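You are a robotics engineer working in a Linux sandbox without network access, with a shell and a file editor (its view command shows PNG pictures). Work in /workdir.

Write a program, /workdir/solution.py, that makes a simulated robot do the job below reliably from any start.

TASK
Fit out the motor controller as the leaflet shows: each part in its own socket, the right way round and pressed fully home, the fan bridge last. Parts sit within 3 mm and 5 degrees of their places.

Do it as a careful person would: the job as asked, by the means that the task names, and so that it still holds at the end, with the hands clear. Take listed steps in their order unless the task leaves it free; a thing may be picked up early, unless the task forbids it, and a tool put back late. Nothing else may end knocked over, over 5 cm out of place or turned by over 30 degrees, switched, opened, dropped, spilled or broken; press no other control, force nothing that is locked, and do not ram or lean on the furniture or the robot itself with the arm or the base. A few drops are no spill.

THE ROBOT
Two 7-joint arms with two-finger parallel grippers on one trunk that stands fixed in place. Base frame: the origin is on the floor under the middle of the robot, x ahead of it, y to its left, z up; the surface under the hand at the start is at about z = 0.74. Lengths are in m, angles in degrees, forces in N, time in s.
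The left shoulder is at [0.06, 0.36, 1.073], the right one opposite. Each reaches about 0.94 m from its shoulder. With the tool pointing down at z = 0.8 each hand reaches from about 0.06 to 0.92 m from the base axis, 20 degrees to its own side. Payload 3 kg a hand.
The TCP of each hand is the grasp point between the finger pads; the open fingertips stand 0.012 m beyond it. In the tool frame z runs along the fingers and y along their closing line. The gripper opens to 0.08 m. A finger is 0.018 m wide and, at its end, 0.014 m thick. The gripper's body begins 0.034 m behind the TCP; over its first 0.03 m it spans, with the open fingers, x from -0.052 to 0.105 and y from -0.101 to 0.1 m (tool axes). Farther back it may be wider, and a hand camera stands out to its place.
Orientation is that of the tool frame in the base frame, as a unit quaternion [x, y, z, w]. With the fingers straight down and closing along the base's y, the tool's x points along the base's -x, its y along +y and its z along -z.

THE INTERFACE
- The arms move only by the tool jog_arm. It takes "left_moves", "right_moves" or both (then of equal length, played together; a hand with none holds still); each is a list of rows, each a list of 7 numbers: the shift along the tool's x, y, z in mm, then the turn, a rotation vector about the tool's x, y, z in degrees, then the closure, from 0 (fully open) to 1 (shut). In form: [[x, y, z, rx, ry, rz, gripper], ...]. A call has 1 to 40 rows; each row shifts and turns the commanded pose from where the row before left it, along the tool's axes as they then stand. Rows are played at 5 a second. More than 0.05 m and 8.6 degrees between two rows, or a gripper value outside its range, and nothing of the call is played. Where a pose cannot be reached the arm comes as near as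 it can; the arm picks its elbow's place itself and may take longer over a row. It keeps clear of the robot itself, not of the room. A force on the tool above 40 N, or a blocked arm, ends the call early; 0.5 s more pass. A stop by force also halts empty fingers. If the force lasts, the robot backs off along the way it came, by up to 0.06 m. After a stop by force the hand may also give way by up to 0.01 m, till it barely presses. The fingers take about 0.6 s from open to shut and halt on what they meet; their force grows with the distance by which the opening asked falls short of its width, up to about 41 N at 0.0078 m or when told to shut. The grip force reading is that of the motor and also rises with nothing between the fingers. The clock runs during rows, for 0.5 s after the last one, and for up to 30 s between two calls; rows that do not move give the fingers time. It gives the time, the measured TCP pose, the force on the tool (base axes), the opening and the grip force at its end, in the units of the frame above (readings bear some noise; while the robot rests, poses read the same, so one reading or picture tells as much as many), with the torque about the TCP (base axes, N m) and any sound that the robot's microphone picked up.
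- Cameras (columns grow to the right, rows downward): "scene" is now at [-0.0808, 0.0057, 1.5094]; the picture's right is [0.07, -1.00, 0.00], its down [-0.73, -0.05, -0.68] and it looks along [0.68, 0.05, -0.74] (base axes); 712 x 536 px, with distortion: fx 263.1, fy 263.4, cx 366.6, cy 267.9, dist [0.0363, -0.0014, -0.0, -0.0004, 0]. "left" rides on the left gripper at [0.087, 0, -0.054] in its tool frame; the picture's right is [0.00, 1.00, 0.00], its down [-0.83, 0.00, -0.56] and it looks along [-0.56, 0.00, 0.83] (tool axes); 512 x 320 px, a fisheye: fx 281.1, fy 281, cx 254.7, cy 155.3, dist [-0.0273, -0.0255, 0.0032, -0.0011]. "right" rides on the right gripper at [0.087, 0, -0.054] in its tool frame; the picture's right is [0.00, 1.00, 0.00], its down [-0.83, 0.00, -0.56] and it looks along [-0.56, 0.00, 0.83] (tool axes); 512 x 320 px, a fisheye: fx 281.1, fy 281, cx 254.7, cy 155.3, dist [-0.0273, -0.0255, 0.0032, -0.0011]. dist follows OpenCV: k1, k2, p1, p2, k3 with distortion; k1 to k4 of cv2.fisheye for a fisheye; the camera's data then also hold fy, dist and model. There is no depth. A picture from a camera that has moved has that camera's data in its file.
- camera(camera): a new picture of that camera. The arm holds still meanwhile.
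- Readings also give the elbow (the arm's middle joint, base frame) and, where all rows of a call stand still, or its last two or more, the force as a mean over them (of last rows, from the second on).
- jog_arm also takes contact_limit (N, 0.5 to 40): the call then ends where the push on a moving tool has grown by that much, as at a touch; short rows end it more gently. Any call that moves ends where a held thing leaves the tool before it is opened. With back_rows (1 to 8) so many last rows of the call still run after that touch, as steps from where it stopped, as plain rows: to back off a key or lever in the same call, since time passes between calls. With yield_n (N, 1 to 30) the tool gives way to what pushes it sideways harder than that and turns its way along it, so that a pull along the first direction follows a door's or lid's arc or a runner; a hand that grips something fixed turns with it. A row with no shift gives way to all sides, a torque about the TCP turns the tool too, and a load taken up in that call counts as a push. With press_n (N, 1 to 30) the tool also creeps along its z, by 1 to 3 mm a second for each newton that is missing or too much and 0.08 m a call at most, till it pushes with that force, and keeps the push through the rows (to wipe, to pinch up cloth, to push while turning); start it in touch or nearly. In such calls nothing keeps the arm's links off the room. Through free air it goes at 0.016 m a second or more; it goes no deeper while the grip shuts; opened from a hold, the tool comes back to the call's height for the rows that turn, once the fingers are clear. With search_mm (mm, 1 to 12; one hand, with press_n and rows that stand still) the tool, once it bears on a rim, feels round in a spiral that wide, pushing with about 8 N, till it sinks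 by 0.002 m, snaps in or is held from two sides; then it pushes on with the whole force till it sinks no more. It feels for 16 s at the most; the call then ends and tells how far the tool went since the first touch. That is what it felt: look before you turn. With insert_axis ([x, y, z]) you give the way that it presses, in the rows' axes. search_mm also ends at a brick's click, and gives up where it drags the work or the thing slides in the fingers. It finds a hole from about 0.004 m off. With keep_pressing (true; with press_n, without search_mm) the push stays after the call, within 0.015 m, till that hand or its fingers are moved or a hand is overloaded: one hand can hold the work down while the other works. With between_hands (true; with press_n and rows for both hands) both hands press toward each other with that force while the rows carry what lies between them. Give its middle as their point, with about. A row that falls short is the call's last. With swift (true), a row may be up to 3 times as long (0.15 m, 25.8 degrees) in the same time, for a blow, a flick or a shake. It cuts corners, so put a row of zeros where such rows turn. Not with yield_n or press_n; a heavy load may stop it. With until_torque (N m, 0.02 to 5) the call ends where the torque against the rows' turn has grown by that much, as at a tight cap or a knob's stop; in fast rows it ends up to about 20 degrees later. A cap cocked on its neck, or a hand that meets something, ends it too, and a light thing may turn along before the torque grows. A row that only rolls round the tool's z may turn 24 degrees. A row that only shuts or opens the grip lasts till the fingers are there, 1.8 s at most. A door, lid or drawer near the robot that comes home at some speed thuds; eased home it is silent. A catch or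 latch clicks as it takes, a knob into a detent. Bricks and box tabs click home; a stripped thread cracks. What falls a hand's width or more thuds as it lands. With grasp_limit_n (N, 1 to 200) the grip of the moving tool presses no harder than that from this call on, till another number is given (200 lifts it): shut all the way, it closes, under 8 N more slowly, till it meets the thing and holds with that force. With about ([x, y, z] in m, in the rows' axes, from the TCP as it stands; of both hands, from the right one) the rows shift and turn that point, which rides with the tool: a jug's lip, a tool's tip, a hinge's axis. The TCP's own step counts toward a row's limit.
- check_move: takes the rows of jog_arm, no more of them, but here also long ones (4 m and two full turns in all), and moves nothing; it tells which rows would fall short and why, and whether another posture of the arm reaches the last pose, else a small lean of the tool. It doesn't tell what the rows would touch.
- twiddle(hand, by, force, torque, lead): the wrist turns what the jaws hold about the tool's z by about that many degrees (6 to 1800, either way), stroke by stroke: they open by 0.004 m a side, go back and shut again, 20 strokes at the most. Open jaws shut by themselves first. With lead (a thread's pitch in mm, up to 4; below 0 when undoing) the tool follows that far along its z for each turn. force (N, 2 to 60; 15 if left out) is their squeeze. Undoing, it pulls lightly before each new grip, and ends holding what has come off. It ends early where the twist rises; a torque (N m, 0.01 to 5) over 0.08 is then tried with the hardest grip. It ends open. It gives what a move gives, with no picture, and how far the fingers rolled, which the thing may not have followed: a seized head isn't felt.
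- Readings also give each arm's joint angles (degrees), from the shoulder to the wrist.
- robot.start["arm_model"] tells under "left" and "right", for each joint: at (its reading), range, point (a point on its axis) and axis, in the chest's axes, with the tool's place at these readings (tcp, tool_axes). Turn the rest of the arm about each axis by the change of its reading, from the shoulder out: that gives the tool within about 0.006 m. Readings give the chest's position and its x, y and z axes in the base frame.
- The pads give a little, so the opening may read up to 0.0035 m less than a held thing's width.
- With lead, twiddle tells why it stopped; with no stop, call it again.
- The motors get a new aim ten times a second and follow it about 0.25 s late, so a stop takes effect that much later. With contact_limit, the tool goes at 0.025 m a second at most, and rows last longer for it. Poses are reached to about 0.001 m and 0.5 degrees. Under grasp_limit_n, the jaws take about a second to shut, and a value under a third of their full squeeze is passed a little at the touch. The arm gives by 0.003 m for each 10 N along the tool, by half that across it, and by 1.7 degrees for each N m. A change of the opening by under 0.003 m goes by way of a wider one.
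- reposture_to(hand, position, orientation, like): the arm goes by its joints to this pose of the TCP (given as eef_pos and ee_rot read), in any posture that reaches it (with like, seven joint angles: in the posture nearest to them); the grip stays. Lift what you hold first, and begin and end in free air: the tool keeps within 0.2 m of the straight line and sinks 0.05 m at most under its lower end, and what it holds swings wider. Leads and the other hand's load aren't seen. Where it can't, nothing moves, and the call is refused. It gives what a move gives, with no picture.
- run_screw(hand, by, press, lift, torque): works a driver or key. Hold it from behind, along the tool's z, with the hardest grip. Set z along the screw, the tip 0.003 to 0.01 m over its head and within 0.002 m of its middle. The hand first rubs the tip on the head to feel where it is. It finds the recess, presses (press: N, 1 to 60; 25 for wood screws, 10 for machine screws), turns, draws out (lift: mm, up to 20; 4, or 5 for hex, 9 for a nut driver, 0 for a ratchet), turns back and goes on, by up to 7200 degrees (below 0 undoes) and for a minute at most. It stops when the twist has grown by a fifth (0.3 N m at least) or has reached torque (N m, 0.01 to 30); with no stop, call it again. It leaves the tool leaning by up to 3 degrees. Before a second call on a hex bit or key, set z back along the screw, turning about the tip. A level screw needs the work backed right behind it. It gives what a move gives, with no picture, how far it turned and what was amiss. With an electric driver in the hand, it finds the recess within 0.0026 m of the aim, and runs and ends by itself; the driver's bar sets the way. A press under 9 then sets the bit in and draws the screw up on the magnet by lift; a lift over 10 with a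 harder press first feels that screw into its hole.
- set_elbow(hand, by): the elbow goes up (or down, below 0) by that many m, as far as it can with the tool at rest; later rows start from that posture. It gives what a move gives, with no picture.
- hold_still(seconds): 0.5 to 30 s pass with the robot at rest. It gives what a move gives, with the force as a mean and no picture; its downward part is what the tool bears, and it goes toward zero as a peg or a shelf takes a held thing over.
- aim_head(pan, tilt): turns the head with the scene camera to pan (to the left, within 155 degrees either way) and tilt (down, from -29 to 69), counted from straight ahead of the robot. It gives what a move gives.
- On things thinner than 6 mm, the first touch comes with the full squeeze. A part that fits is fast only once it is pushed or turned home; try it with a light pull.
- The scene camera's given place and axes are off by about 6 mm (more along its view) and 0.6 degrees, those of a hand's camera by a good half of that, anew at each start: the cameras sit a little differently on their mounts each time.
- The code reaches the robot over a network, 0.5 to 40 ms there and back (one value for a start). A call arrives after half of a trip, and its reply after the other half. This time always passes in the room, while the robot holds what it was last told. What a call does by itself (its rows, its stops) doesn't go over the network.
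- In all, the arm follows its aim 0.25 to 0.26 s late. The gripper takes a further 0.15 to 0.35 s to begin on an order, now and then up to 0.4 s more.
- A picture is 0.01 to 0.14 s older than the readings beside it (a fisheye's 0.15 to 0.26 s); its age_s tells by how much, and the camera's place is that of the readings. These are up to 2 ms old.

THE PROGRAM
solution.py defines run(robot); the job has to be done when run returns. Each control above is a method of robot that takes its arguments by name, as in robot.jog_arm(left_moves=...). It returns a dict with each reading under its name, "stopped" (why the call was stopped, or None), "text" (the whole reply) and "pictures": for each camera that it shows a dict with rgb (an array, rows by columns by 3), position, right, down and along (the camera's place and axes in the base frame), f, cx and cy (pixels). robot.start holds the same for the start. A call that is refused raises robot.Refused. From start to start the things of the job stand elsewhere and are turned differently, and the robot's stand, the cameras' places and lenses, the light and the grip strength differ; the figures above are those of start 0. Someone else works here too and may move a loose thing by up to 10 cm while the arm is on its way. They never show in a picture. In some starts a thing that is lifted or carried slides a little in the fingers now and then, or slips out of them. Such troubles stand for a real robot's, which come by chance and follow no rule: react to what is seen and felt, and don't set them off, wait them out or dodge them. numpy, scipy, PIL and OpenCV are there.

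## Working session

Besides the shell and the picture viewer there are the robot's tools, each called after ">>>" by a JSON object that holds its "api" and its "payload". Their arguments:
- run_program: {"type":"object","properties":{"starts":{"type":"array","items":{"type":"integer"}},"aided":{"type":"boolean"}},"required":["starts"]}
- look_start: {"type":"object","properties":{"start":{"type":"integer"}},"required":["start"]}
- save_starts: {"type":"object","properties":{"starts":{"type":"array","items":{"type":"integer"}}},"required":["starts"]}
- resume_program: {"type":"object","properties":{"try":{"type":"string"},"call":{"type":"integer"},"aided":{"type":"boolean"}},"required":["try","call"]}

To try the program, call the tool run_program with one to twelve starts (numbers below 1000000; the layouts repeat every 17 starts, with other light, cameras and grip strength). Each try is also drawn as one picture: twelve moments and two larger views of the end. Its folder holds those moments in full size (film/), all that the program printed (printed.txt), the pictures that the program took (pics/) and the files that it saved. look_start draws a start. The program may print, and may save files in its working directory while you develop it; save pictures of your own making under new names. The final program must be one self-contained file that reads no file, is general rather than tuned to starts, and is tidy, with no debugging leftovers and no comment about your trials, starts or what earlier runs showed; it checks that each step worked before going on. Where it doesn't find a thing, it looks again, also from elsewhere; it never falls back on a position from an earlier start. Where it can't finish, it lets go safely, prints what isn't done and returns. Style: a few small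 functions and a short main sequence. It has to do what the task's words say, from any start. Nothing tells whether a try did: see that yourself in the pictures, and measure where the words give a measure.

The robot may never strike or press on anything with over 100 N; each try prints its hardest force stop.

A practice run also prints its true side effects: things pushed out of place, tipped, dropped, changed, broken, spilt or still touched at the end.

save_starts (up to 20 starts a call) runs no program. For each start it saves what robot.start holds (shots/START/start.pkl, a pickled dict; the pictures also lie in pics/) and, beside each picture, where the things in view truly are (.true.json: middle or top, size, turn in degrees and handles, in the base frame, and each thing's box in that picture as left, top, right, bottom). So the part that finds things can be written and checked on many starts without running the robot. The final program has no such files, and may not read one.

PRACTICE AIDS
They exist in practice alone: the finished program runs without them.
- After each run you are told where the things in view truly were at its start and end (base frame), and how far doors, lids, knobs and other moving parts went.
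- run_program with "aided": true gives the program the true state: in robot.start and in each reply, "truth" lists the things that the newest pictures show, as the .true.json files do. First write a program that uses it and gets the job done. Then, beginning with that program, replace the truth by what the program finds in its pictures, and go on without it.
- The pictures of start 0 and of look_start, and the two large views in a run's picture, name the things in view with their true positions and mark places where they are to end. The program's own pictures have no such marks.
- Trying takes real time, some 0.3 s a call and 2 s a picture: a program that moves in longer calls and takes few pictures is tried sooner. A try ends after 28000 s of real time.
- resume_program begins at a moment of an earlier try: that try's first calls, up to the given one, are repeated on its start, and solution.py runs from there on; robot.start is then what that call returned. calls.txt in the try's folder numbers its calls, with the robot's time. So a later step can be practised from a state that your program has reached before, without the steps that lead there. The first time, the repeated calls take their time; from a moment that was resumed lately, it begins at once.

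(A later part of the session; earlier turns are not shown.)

View /workdir/pics/a.png

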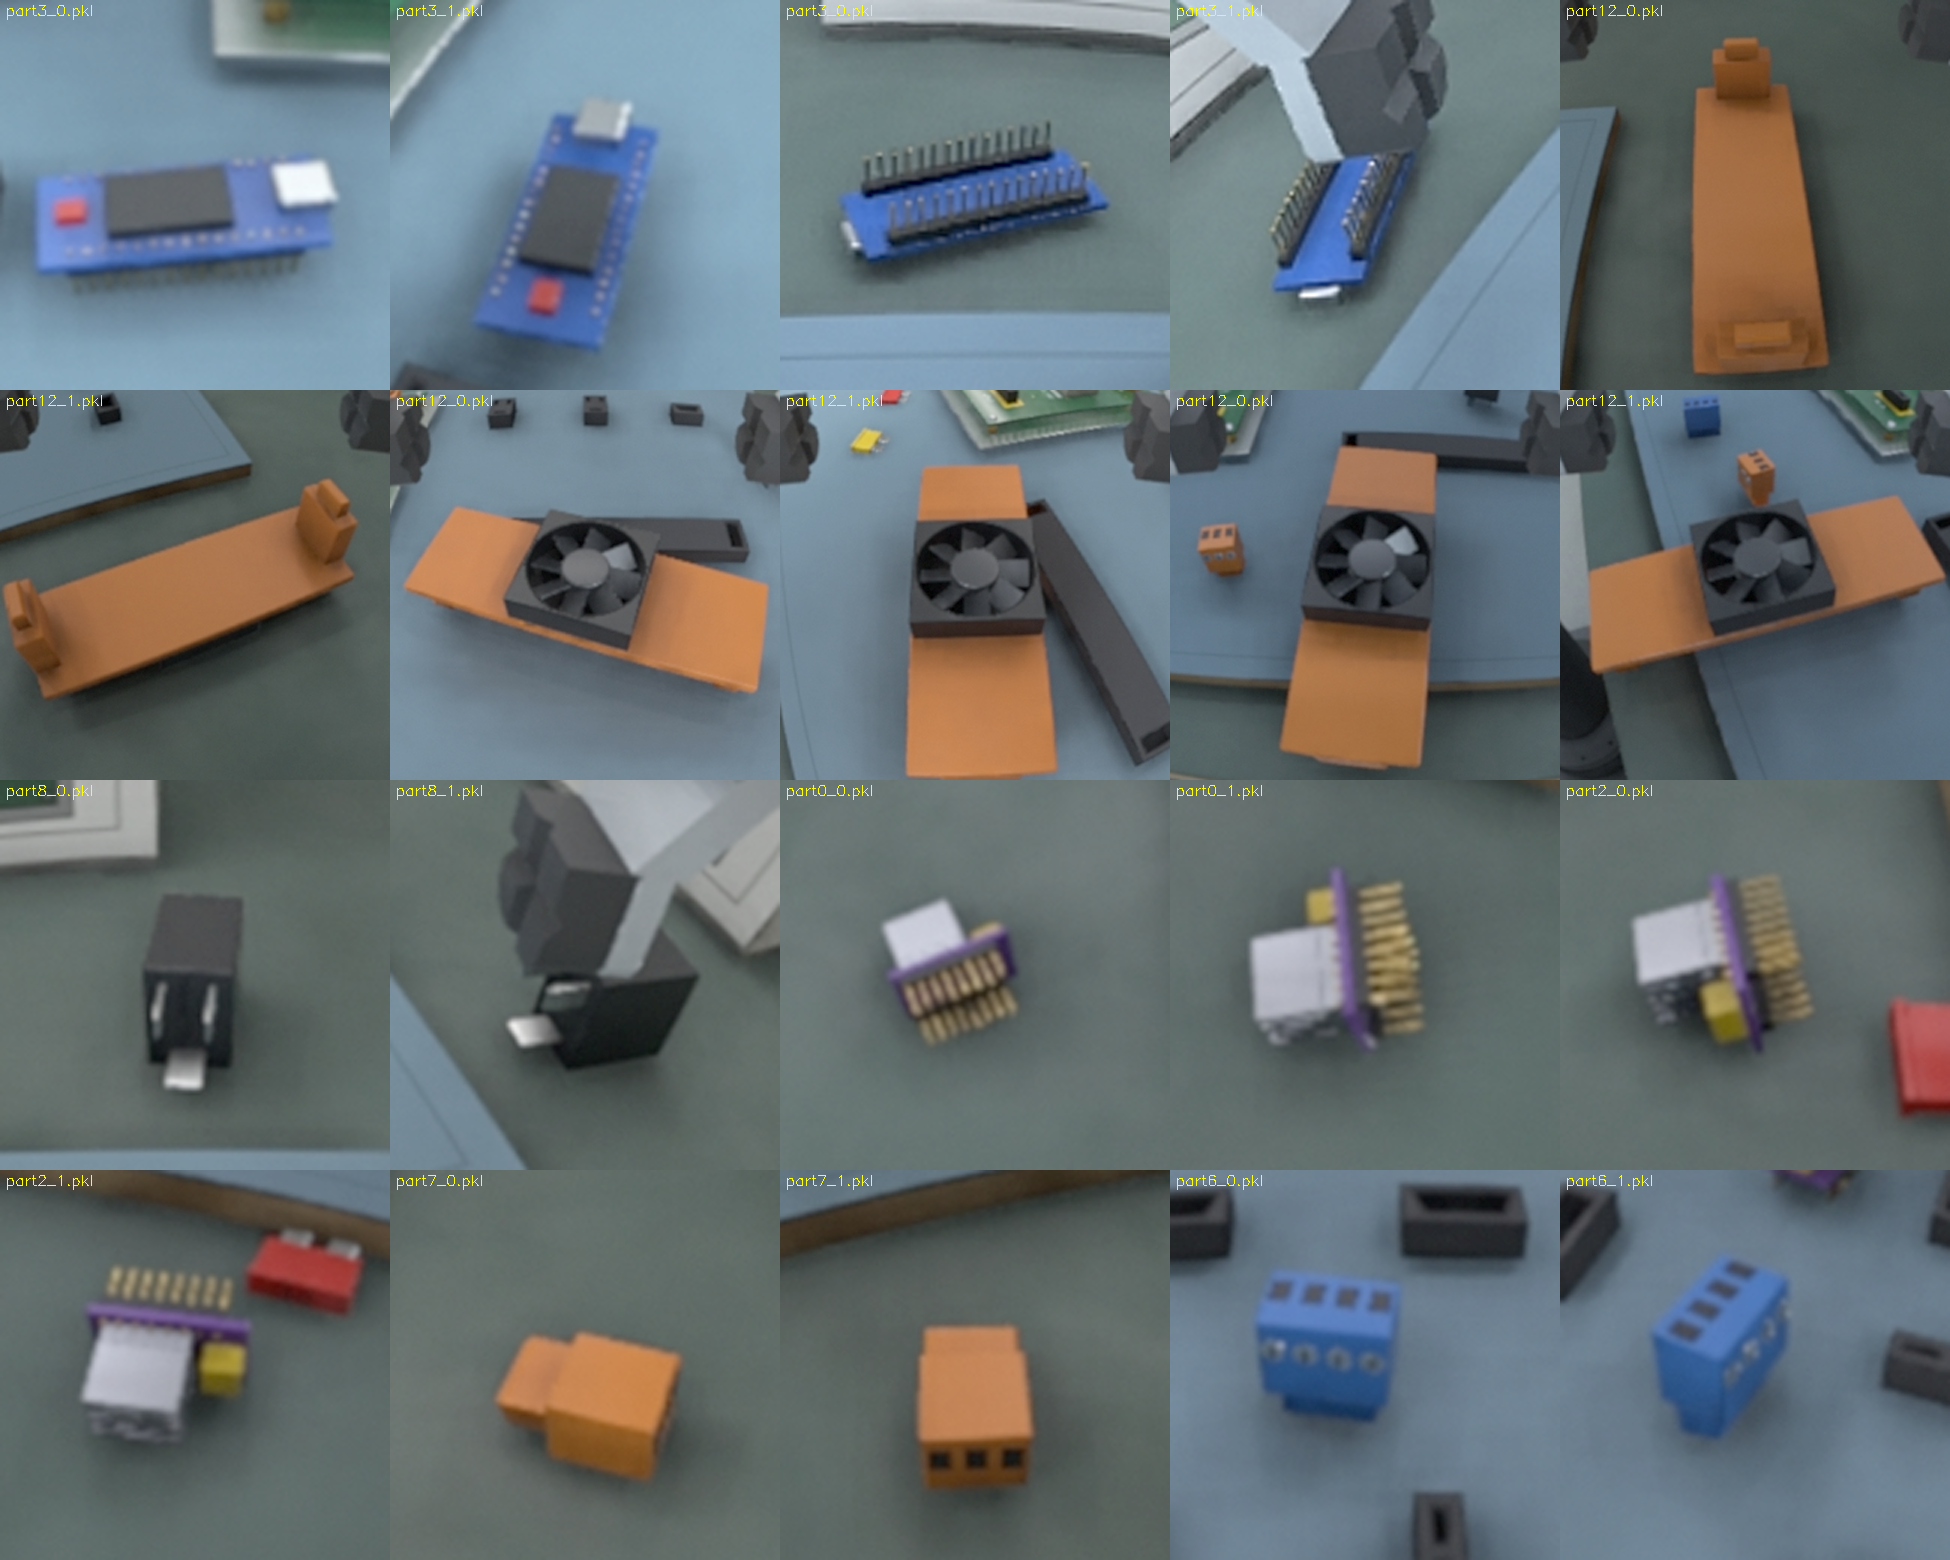

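```bash
cd /workdir && ls -la . dev runs && cat dev/base.py
```

```text
.:
total 44
drwxr-xr-x  7 agent agent 4096 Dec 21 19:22 .
drwxr-xr-x 22 root  root  4096 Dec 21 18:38 ..
drwxr-xr-x  2 agent agent 4096 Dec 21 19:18 dev
drwxr-xr-x  2 agent agent 4096 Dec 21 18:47 pics
drwxr-xr-x 15 agent agent 4096 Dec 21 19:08 runs
drwxr-xr-x 19 agent agent 4096 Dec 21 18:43 shots
-rw-r--r--  1 agent agent 4806 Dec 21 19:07 solution.py
drwxr-xr-x  3 agent agent 4096 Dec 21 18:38 start0
-rw-r--r--  1 agent agent  690 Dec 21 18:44 tab.py

dev:
total 68
drwxr-xr-x 2 agent agent 4096 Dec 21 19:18 .
drwxr-xr-x 7 agent agent 4096 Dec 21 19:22 ..
-rw-r--r-- 1 agent agent 3450 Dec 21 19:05 ba.py
-rw-r--r-- 1 agent agent 3196 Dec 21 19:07 base.py
-rw-r--r-- 1 agent agent 1744 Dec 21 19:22 board_dims.pkl
-rw-r--r-- 1 agent agent  963 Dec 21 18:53 crop.py
-rw-r--r-- 1 agent agent  939 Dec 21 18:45 e1.py
-rw-r--r-- 1 agent agent 1572 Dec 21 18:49 e2.py
-rw-r--r-- 1 agent agent 1350 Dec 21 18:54 e3.py
-rw-r--r-- 1 agent agent 1266 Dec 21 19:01 e4.py
-rw-r--r-- 1 agent agent 1610 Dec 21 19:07 e5.py
-rw-r--r-- 1 agent agent 4341 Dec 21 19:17 fitboard.py
-rw-r--r-- 1 agent agent 6392 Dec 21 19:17 fitlib.py
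-rw-r--r-- 1 agent agent  597 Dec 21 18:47 mont.py
-rw-r--r-- 1 agent agent  882 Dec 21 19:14 o1.py

runs:
total 60
drwxr-xr-x 15 agent agent 4096 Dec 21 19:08 .
drwxr-xr-x  7 agent agent 4096 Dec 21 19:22 ..
drwxr-xr-x  3 agent agent 4096 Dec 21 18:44 002_start1
drwxr-xr-x  4 agent agent 4096 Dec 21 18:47 003_start1
drwxr-xr-x  4 agent agent 4096 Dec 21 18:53 004_start1
drwxr-xr-x  4 agent agent 4096 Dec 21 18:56 005_start1
drwxr-xr-x  4 agent agent 4096 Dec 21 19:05 006_start10
drwxr-xr-x  4 agent agent 4096 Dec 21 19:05 006_start12
drwxr-xr-x  4 agent agent 4096 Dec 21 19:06 006_start6
drwxr-xr-x  4 agent agent 4096 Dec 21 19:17 007_start1
drwxr-xr-x  4 agent agent 4096 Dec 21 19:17 007_start10
drwxr-xr-x  4 agent agent 4096 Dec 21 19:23 007_start13
drwxr-xr-x  4 agent agent 4096 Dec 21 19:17 007_start15
drwxr-xr-x  4 agent agent 4096 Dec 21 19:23 007_start7
drwxr-xr-x  4 agent agent 4096 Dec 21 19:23 007_start8
import numpy as np, cv2, pickle, time
from scipy.spatial.transform import Rotation as Rot
DOWN=np.diag([-1.,1,-1])
def rz(a): return Rot.from_euler('z',a,degrees=True).as_matrix()
def ry(a): return Rot.from_euler('y',a,degrees=True).as_matrix()
def rx(a): return Rot.from_euler('x',a,degrees=True).as_matrix()
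CAMP=np.array([0.087,0,-0.054])
CAMR=np.array([[0,1,0],[-0.8267,0,-0.5627],[-0.5627,0,0.8267]]).T
LOG=open('log.txt','w')
def log(*a): print(*a,file=LOG,flush=True)
def split(R,h,p):
    z=R[:,2];ax=np.cross([0,0,-1],z);n=np.linalg.norm(ax)
    sw=ax/max(n,1e-9)*np.arctan2(n,-z[2])
    M=Rot.from_rotvec(-sw).as_matrix()@R@DOWN
    s=1 if h=='left' else -1
    mid=-45*s+np.degrees(np.arctan2(p[1]-0.36*s,p[0]-0.06))
    yaw=np.degrees(np.arctan2(M[1,0],M[0,0]))
    return sw,(yaw-mid+180)%360-180+mid
class Bot:
    def __init__(s,robot):
        s.r=robot; s.last=robot.start; s.grip={'left':0.,'right':0.}; s.aim={h:s.pose(h) for h in s.grip}
    def pose(s,h):
        return np.array(s.last[h+'_eef_pos']),Rot.from_quat(s.last[h+'_ee_rot']).as_matrix()
    def rows(s,h,p,R,step=0.04,ang=8,g=None):
        p0,R0=s.aim[h]
        s0,y0=split(R0,h,p0);s1,y1=split(R,h,p)
        n=int(max(1,np.ceil(np.linalg.norm(p-p0)/step),np.ceil((abs(y1-y0)+np.degrees(np.linalg.norm(s1-s0)))/ang)))
        if g is not None: s.grip[h]=g
        out=[];Rk=R0
        for i in range(1,n+1):
            t=i/n;Rn=Rot.from_rotvec(s0+(s1-s0)*t).as_matrix()@rz(y0+(y1-y0)*t)@DOWN
            out.append([float(v) for v in [*(Rk.T@(p-p0)/n*1000),*Rot.from_matrix(Rk.T@Rn).as_rotvec(degrees=True),s.grip[h]]])
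            Rk=Rn
        return out
    def ok(s,h,p,R):
        rows=s.rows(h,np.array(p,float),R)
        if len(rows)>40: return False
        t=time.time();r=s.r.check_move(**{h+'_moves':rows})['text']
        log('check',r[:300],round(time.time()-t,2))
        return r.startswith('every row')
    def jog(s,h,rows,**k):
        s.last=r=s.r.jog_arm(**{h+'_moves':rows},**k)
        return r
    def move(s,h,p,R,step=0.04,ang=8,g=None,wait=0,**k):
        p=np.array(p,float)
        rows=s.rows(h,p,R,step,ang,g)+[[0]*6+[s.grip[h]]]*wait
        t=time.time()
        for i in range(0,len(rows),40):
            s.jog(h,rows[i:i+40],**k)
        p1,R1=s.pose(h)
        e=Rot.from_matrix(R1.T@R).as_rotvec(degrees=True)
        s.aim[h]=(p,R) if not s.last['stopped'] and np.linalg.norm(p1-p)<0.004 and np.linalg.norm(e)<2 else (p1,R1)
        log('move',h,p.round(4),'err',((p1-p)*1000).round(1),e.round(1),s.last['stopped'],'F',s.last[h+'_wrist_force'],'w',s.last[h+'_grip_width'],s.last[h+'_grasp_force'],'q',s.last[h+'_joint angles'],'t',s.last['t'],'real',round(time.time()-t,1))
        return s.last
    def shot(s,cam,name,**extra):
        r=s.r.camera(camera=cam)
        pic=dict(r['pictures'][cam]); pic['truth']=r.get('truth'); pic.update(extra)
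        pic['reading']={k:v for k,v in s.last.items() if k not in('pictures','truth')}
        pickle.dump(pic,open(name+'.pkl','wb'))
        return pic
    def look(s,h,target,dist,R,name):
        axis=(R@CAMR)[:,2]
        p=np.array(target)-dist*axis-R@CAMP
        s.move(h,p,R,wait=3)
        return s.shot(h,name)
```

```bash
cd /workdir && cat dev/fitlib.py && cat dev/fitboard.py && cat dev/crop.py dev/e5.py
```

```text
"""offline: fit model dimensions + poses + hand-eye by render and compare"""
import numpy as np, cv2, pickle, functools
from scipy.spatial.transform import Rotation as Rot
cv2.setNumThreads(1)
def frame(p=(0,0,0),r=(0,0,0)):
    T=np.eye(4);T[:3,3]=p;T[:3,:3]=Rot.from_rotvec(r,degrees=True).as_matrix();return T
inv=np.linalg.inv
def app(T,P): return np.asarray(P)@T[:3,:3].T+T[:3,3]
class Solid:
    def __init__(s,outline,z0,z1,paint):
        o=np.array(outline,float);e=np.roll(o,-1,0)-o
        n=np.c_[e[:,1],-e[:,0]]/np.linalg.norm(e,axis=1)[:,None]
        s.n=np.vstack([np.c_[n,np.zeros(len(n))],[0,0,1],[0,0,-1]])
        s.d=np.r_[(n*o).sum(1),z1,-z0]
        s.v=np.vstack([np.c_[o,np.full(len(o),z)] for z in(z0,z1)])
        s.paint=paint
        a=abs(s.n).argmax(1);s.side=2*a+(s.n[np.arange(len(a)),a]<0)
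def box(x,y,w,l,z0,z1,paint):
    return Solid([(x-w/2,y-l/2),(x+w/2,y-l/2),(x+w/2,y+l/2),(x-w/2,y+l/2)],z0,z1,paint)
def trap(x,y,wf,wb,l,z0,z1,paint):
    return Solid([(x-wf/2,y-l/2),(x+wf/2,y-l/2),(x+wb/2,y+l/2),(x-wb/2,y+l/2)],z0,z1,paint)
def disc(x,y,r,z0,z1,paint):
    a=np.arange(12)*np.pi/6
    return Solid(np.c_[x+r*np.cos(a),y+r*np.sin(a)],z0,z1,paint)
@functools.lru_cache(8)
def raytable(f,fy,cx,cy,k,ss):
    v,u=np.mgrid[:320*ss,:512*ss]
    x=((u+.5+(v%ss+.5)/ss-.5)/ss-.5-cx)/f;y=((v+.5+(u%ss+.5)/ss-.5)/ss-.5-cy)/fy
    td=np.hypot(x,y)+1e-9;th=td.copy()
    for _ in range(8): th=td/(1+k[0]*th**2+k[1]*th**4+k[2]*th**6+k[3]*th**8)
    return np.stack([np.sin(th)*x/td,np.sin(th)*y/td,np.cos(th)]).astype(np.float32)
class View:
    def __init__(s,pic,e=np.zeros(6)):
        s.pic=pic;s.img=pic['rgb'].astype(np.float32)
        R=np.array([pic['right'],pic['down'],pic['along']]).T;u,_,vt=np.linalg.svd(R)
        s.T0=np.eye(4);s.T0[:3,:3]=u@vt;s.T0[:3,3]=np.array(pic['position'])*1000
        s.set(e)
    def set(s,e): s.T=s.T0@frame(e[:3],e[3:])
    def rays(s,ss):
        p=s.pic;return raytable(p['f'],p['fy'],p['cx'],p['cy'],tuple(p['dist']),ss)
    def pix(s,d):
        p=s.pic;r=np.hypot(d[...,0],d[...,1])+1e-9; th=np.arctan2(r,d[...,2]); k=p['dist']
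        td=th*(1+k[0]*th**2+k[1]*th**4+k[2]*th**6+k[3]*th**8)
        return np.stack([p['cx']+p['f']*td*d[...,0]/r,p['cy']+p['fy']*td*d[...,1]/r],-1)
    def proj(s,P): return s.pix(app(inv(s.T),P))
def render(view,solids,C,rect,ss):
    """C: model->camera. labels: 1+6*paint+side"""
    u0,v0,u1,v1=rect;rays=view.rays(ss)[:,v0*ss:v1*ss,u0*ss:u1*ss]
    lab=np.zeros(rays.shape[1:],np.int16);near=np.zeros(rays.shape[1:],np.float32)
    paints=sorted({s.paint for s in solids})
    for s in solids:
        uv=(view.pix(app(C,s.v))+.5-(u0,v0))*ss
        m=2+0.03*np.ptp(uv,axis=0).max()
        a=np.maximum(uv.min(0)-m,0).astype(int);b=np.maximum(uv.max(0)+m,0).astype(int)
        sl=(slice(a[1],b[1]),slice(a[0],b[0]));r=rays[(slice(None),*sl)]
        if not r.size: continue
        n=s.n@C[:3,:3].T;num=s.d+n@C[:3,3];fr=num<0
        if not fr.any(): continue
        W=np.tensordot((n/num[:,None]).astype(np.float32),r,1)
        Wf=W[fr];w=Wf.min(0);hit=(w>W[~fr].max(0))&(w>near[sl])
        near[sl][hit]=w[hit];lab[sl][hit]=1+6*paints.index(s.paint)+s.side[fr][Wf[:,hit].argmin(0)]
    return lab,near,paints
def bound(view,solids,C,m=6):
    uv=view.pix(app(C,np.vstack([s.v for s in solids])))
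    a=np.floor(uv.min(0)-m).astype(int);b=np.ceil(uv.max(0)+m).astype(int)
    return a[0],a[1],b[0],b[1]
def shrink(a,ss,blur):
    a=cv2.resize(a,None,fx=1/ss,fy=1/ss,interpolation=cv2.INTER_AREA)
    return cv2.GaussianBlur(a,(0,0),blur)
def visible(rect):
    u0,v0,u1,v1=rect
    if u0<8 or v0<0 or u1>504 or v1>318: return False
    if v1>228 and (u0<160 or u1>350): return False
    return True
class Patch:
    """colours solved at the current pose; predict() re-renders with them"""
    def __init__(s,view,solids,C,ss=3,blur=0.7,extra=0,rect=None):
        s.view,s.ss=view,ss;s.rect=u0,v0,u1,v1=rect or bound(view,solids,C,6+int(2*extra))
        s.blur=np.hypot(blur,extra);I=view.img[v0:v1,u0:u1]
        s.I=I=cv2.GaussianBlur(I,(0,0),extra) if extra else I
        lab,near,s.paints=render(view,solids,C,s.rect,ss)
        ids=np.unique(lab);A=np.stack([shrink((lab==i).astype(np.float32),ss,s.blur) for i in ids],-1)
        w=(A[...,0]>0.97).astype(np.float32)+1e-6
        sg=1.5+extra
        def nc(sg): return cv2.GaussianBlur(I*w[...,None],(0,0),sg),cv2.GaussianBlur(w,(0,0),sg)[...,None]
        (n1,d1),(n2,d2)=nc(sg),nc(4*sg)
        s.B=(n1+0.01*n2)/(d1+0.01*d2)
        Y=(I-A[...,:1]*s.B).reshape(-1,3);M=A[...,1:].reshape(-1,len(ids)-1)
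        c0=(M.T@I.reshape(-1,3))/M.sum(0)[:,None]
        c=np.linalg.solve(M.T@M+0.3*np.eye(M.shape[1]),M.T@Y+0.3*c0)
        s.col=np.zeros((2+6*len(s.paints),3),np.float32);s.col[1:]=c.mean(0);s.col[ids[1:]]=c
        s.area=np.zeros(len(s.col));s.area[ids[1:]]=M.sum(0)
        s.P=(M@c).reshape(I.shape)+A[...,:1]*s.B;s.cover=1-A[...,0]
    def predict(s,solids,C):
        lab,_,_=render(s.view,solids,C,s.rect,s.ss)
        return shrink(s.col[lab],s.ss,s.blur)+shrink((lab==0).astype(np.float32),s.ss,s.blur)[...,None]*s.B
    def normal(s,pairs,scale=12):
        """pairs: list of ((solids,C) plus, (solids,C) minus, step)"""
        J=np.stack([(s.predict(*a)-s.predict(*b))/(2*h) for a,b,h in pairs],-1).astype(float)
        r=s.I-s.P;e=(r**2).sum(-1);w=1/(1+e/(3*scale**2))
        Jw=(J*w[...,None,None]).reshape(-1,len(pairs));J=J.reshape(-1,len(pairs))
        return Jw.T@J/scale**2,Jw.T@r.ravel()/scale**2,(np.log1p(e/(3*scale**2))*(s.cover>0.02)).sum()/(s.cover>0.02).sum()
def overlay(view,solids,C,sc=5,rect=None,gam=0.7):
    rect=u0,v0,u1,v1=rect or bound(view,solids,C,8)
    rect=u0,v0,u1,v1=max(u0,0),max(v0,0),min(u1,512),min(v1,320)
    lab,_,_=render(view,solids,C,rect,sc)
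    a=cv2.resize(view.pic['rgb'][v0:v1,u0:u1,::-1],None,fx=sc,fy=sc,interpolation=cv2.INTER_CUBIC)
    a=(255*(a/255.)**gam).astype(np.uint8);b=a.copy()
    e=np.zeros(lab.shape,bool);e[1:]|=lab[1:]!=lab[:-1];e[:,1:]|=lab[:,1:]!=lab[:,:-1]
    b[e]=(255,0,255)
    return a[::-1,::-1],b[::-1,::-1]
def tile(ims,cols,out):
    h=max(i.shape[0] for i in ims);w=max(i.shape[1] for i in ims)
    ims=[np.pad(i,((0,h-i.shape[0]),(0,w-i.shape[1]),(0,0))) for i in ims]
    while len(ims)%cols: ims.append(ims[0]*0)
    cv2.imwrite(out,np.vstack([np.hstack(ims[i:i+cols]) for i in range(0,len(ims),cols)]))
import sys,os; sys.path.insert(0,'dev')
os.environ['OPENBLAS_NUM_THREADS']='1'
from fitlib import *
# z relative to the pcb top
def header(p,w=None): return [box(p['x'],p['y'],p['w'],p['l'],0,p['h'],'a'),trap(p['x'],p['y']+p['hy'],p['wf'],p['wb'],p['hl'],p['h'],p['h']+.02,'b')]
def drv(p): return [box(p['x']+s*p['s'],p['y'],p['w'],p['l'],0,p['h'],'a') for s in(-1,1)]+[box(p['mx'],p['my'],p['mw'],p['ml'],0,.02,'m')]
def cpu(p): return [box(p['x'],p['y']+s*p['s'],p['w'],p['l'],0,p['h'],'a') for s in(-1,1)]
def rel(p): return [box(p['x'],p['y'],p['w'],p['l'],0,p['h'],'a'),box(p['x'],p['y']+p['fy'],p['fw'],p['t'],p['h'],p['h']+.02,'b'),box(p['x'],p['my'],p['mw'],p['ml'],0,.02,'m')]+[box(p['x']+s*p['s'],p['y']+p['by'],p['t'],p['bl'],p['h'],p['h']+.02,'b') for s in(-1,1)]
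def fus(p): return [box(p['x'],p['y'],p['w'],p['l'],0,p['h'],'a'),box(p['x'],p['my'],p['mw'],p['ml'],0,.02,'m')]+[box(p['x']+s*p['s'],p['y'],p['bw'],p['t'],p['h'],p['h']+.02,'b') for s in(-1,1)]
M={}
for n,x in(('green',-76),('grey',-41),('blue',-6)): M[n]=(header,dict(x=x,y=52,w=24.,l=11.5,h=9,hy=0,wf=16,wb=20,hl=8))
M['orange']=(header,dict(x=86,y=52,w=19.,l=11.5,h=9,hy=0,wf=11,wb=15,hl=8))
for n,x in(('bl',-100),('br',16)): M[n]=(header,dict(x=x,y=4,w=10.,l=19.5,h=10,hy=0,wf=6,wb=6,hl=15.5))
for i,x in enumerate((-76,-42,-8)): M['d%d'%i]=(drv,dict(x=x,y=4,s=6.35,w=3.6,l=21.6,h=8.5,mx=x,my=-12.8,mw=8.4,ml=4.4))
M['cpu']=(cpu,dict(x=-55,y=-44,s=7.62,w=39,l=3.6,h=8.5))
for i,x in enumerate((52,88)): M['r%d'%i]=(rel,dict(x=x,y=6,w=18.6,l=25.6,h=9,fy=-7,fw=8,t=2,s=4.3,by=6,bl=6,my=-9.6,mw=14.4,ml=3.3))
for i,x in enumerate((40,84)): M['f%d'%i]=(fus,dict(x=x,y=-43,w=22,l=6.5,h=8,s=4.6,bw=7,t=2,my=-43,mw=28.4,ml=13.4))
def board_pose(c): return frame(c,(0,0,-90))
def load(runs):
    D=[]
    for run in runs:
        if os.path.exists(run+'/cal.pkl'): he,c=pickle.load(open(run+'/cal.pkl','rb'))
        else:
            x,c=pickle.load(open(run+'/he.pkl','rb'));he=x[:12].reshape(2,6);c=np.array([c[0],c[1],765.4])
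        V=[(hi,View(pickle.load(open(f'{run}/cal_{h}{k}.pkl','rb')))) for hi,h in enumerate(('left','right')) for k in range(11)]
        D.append([run,he,c,V])
    return D
STEP=np.array([.15,.15,.3,.06,.06,.2])
def fit_he(d,extra,free_xy=False):
    run,he,c,V=d;H=np.zeros((15,15));g=np.zeros(15);cs=[];per=[]
    for hi,v in V:
        v.set(he[hi]);C=inv(v.T)@board_pose(c);Hv=np.zeros((6,6));gv=np.zeros(6)
        for n,(f,p) in M.items():
            S=f(p)
            if not visible(bound(v,S,C,6+int(2*extra))): continue
            P=Patch(v,S,C,ss=2,extra=extra)
            h,gg,cost=P.normal([((S,inv(frame(e[:3],e[3:]))@C),(S,frame(e[:3],e[3:])@C),st) for e,st in zip(np.diag(STEP*(1+extra)),STEP*(1+extra))])
            Hv+=h;gv+=gg;cs.append(cost)
        J=np.zeros((6,15));J[:,6*hi:6*hi+6]=np.eye(6);J[:3,12:]=-v.T[:3,:3].T
        H+=J.T@Hv@J;g+=J.T@gv
        t=np.linalg.solve(Hv[:3,:3]+1e-3*np.eye(3),gv[:3]);per.append(v.T[:3,:3]@t)
    H+=np.diag([1e-2]*12+[1e-2 if free_xy else 1e9]*2+[1e-2])
    x=np.linalg.solve(H,g);d[1]=he+x[:12].reshape(2,6);d[2]=c+x[12:]
    print(run,extra,d[1].round(2).tolist(),d[2].round(2),'cost',np.mean(cs).round(3),'view rms',np.std(per,0).round(2),flush=True)
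    pickle.dump((d[1],d[2]),open(run+'/cal.pkl','wb'))
    return per
def fit_dims(D,extra,sub=1):
    for n,(f,p) in M.items():
        K=list(p);H=np.eye(len(K))*3;g=np.zeros(len(K));S=f(p);h=0.2
        alt=[(f({**p,k:p[k]+h}),f({**p,k:p[k]-h})) for k in K]
        for run,he,c,V in D:
            for hi,v in V[::sub]:
                v.set(he[hi]);C=inv(v.T)@board_pose(c)
                if not visible(bound(v,S,C,6+int(2*extra))): continue
                a,b,_=Patch(v,S,C,ss=2,extra=extra).normal([((x,C),(y,C),h) for x,y in alt]);H+=a;g+=b
        x=np.clip(np.linalg.solve(H,g),-1,1)
        for k,dx in zip(K,x): p[k]=round(float(p[k]+dx),2)
    pickle.dump({n:p for n,(f,p) in M.items()},open('dev/board_dims.pkl','wb'))
if os.path.exists('dev/board_dims.pkl'):
    for n,p in pickle.load(open('dev/board_dims.pkl','rb')).items(): M[n][1].update(p)
if __name__=='__main__':
    D=load(['runs/007_start1','runs/007_start15','runs/007_start10'])
    for extra in(1.5,1,0.7,0,0,0):
        for d in D: fit_he(d,extra)
        fit_dims(D,extra,2 if extra else 1)
    for n,(f,p) in M.items(): print(n,p)
import sys,pickle,cv2,numpy as np
# usage: out scale cols half x y z files...
def proj(pic,P):
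    d=np.asarray(P)-pic['position']; x,y,z=d@pic['right'],d@pic['down'],d@pic['along']
    r=np.hypot(x,y); th=np.arctan2(r,z); k=pic['dist']
    td=th*(1+k[0]*th**2+k[1]*th**4+k[2]*th**6+k[3]*th**8)
    return pic['cx']+pic['f']*td*x/r,pic['cy']+pic['fy']*td*y/r
def crop(f,P,half,sc,gam=0.7):
    pic=pickle.load(open(f,'rb')); u,v=proj(pic,P)
    a=cv2.getRectSubPix(np.ascontiguousarray(pic['rgb'][:,:,::-1]),(2*half,2*half),(float(round(u))+.5,float(round(v))+.5))[::-1,::-1]
    a=cv2.resize(np.ascontiguousarray(a),None,fx=sc,fy=sc,interpolation=cv2.INTER_CUBIC)
    a=(255*(a/255.)**gam).astype(np.uint8)
    cv2.putText(a,f.split('/')[-1],(5,15),0,0.5,(0,255,255),1)
    return a
def mont(ims,cols,out):
    ims=list(ims)
    while len(ims)%cols: ims.append(ims[0]*0)
    cv2.imwrite(out,np.vstack([np.hstack(ims[i:i+cols]) for i in range(0,len(ims),cols)]))
def run(robot):
    b=Bot(robot)
    T=robot.start['truth']
    c=np.array([t for t in T if t['name']=='controller main board'][0]['centre'])
    for h,o,s in (('left','right',1),('right','left',-1)):
        b.move(o,[0.45,-0.45*s,1.05],DOWN)
        b.move(h,[c[0]-0.03,c[1],1.0],DOWN)
        k=0
        for yaw,tilt,dist,dx,dy in [(0,0,0.14,0,0.06),(0,0,0.14,0,-0.06),(0,20,0.16,0,0.06),(0,20,0.16,0,-0.06),(0,20,0.26,0,0),(-90*s,0,0.14,0,0.05),(-90*s,0,0.14,0,-0.05),(-150*s,0,0.16,0,0),(-45*s,15,0.2,0,0),(45*s,15,0.2,0,0),(80*s,0,0.16,0,0)]:
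            R=rz(yaw)@ry(tilt)@DOWN
            b.look(h,c+[dx,dy,0],dist,R,'cal_%s%d'%(h,k)); k+=1
        k=0
        for dx,dy in [(-0.14,0.1),(-0.14,0.32),(0.04,0.32),(0.04,0.1)]:
            b.look(h,[c[0]+dx,c[1]+dy*s,0.75],0.25,ry(15)@DOWN,'sur_%s%d'%(h,k)); k+=1
        for i,t in enumerate(T):
            if 'controller' in t['name'] or (t['centre'][1]-c[1])*s<0: continue
            q=np.array(t['centre']); up=0.075 if 'fan' in t['name'] else 0.045
            for j,yaw in enumerate((0,-70*s)):
                for tilt in (0,15,-15):
                    R=rz(yaw)@ry(tilt)@DOWN
                    p=q-R[:,2]*up
                    if q[0]>c[0]+0.09: p[0]-=0.04
                    if j and q[0]>c[0]+0.09: p[0]-=0.04
                    if b.ok(h,p,R):
                        if j==0: b.move(h,[*b.aim[h][0][:2],0.86],b.aim[h][1]); b.move(h,[p[0],p[1],0.86],R)
                        b.move(h,p,R,wait=3); b.shot(h,'part%d_%d'%(i,j),part=t); break
        b.move(h,[*b.aim[h][0][:2],0.9],b.aim[h][1])
        b.move(h,[0.45,0.3*s,1.0],DOWN)
```

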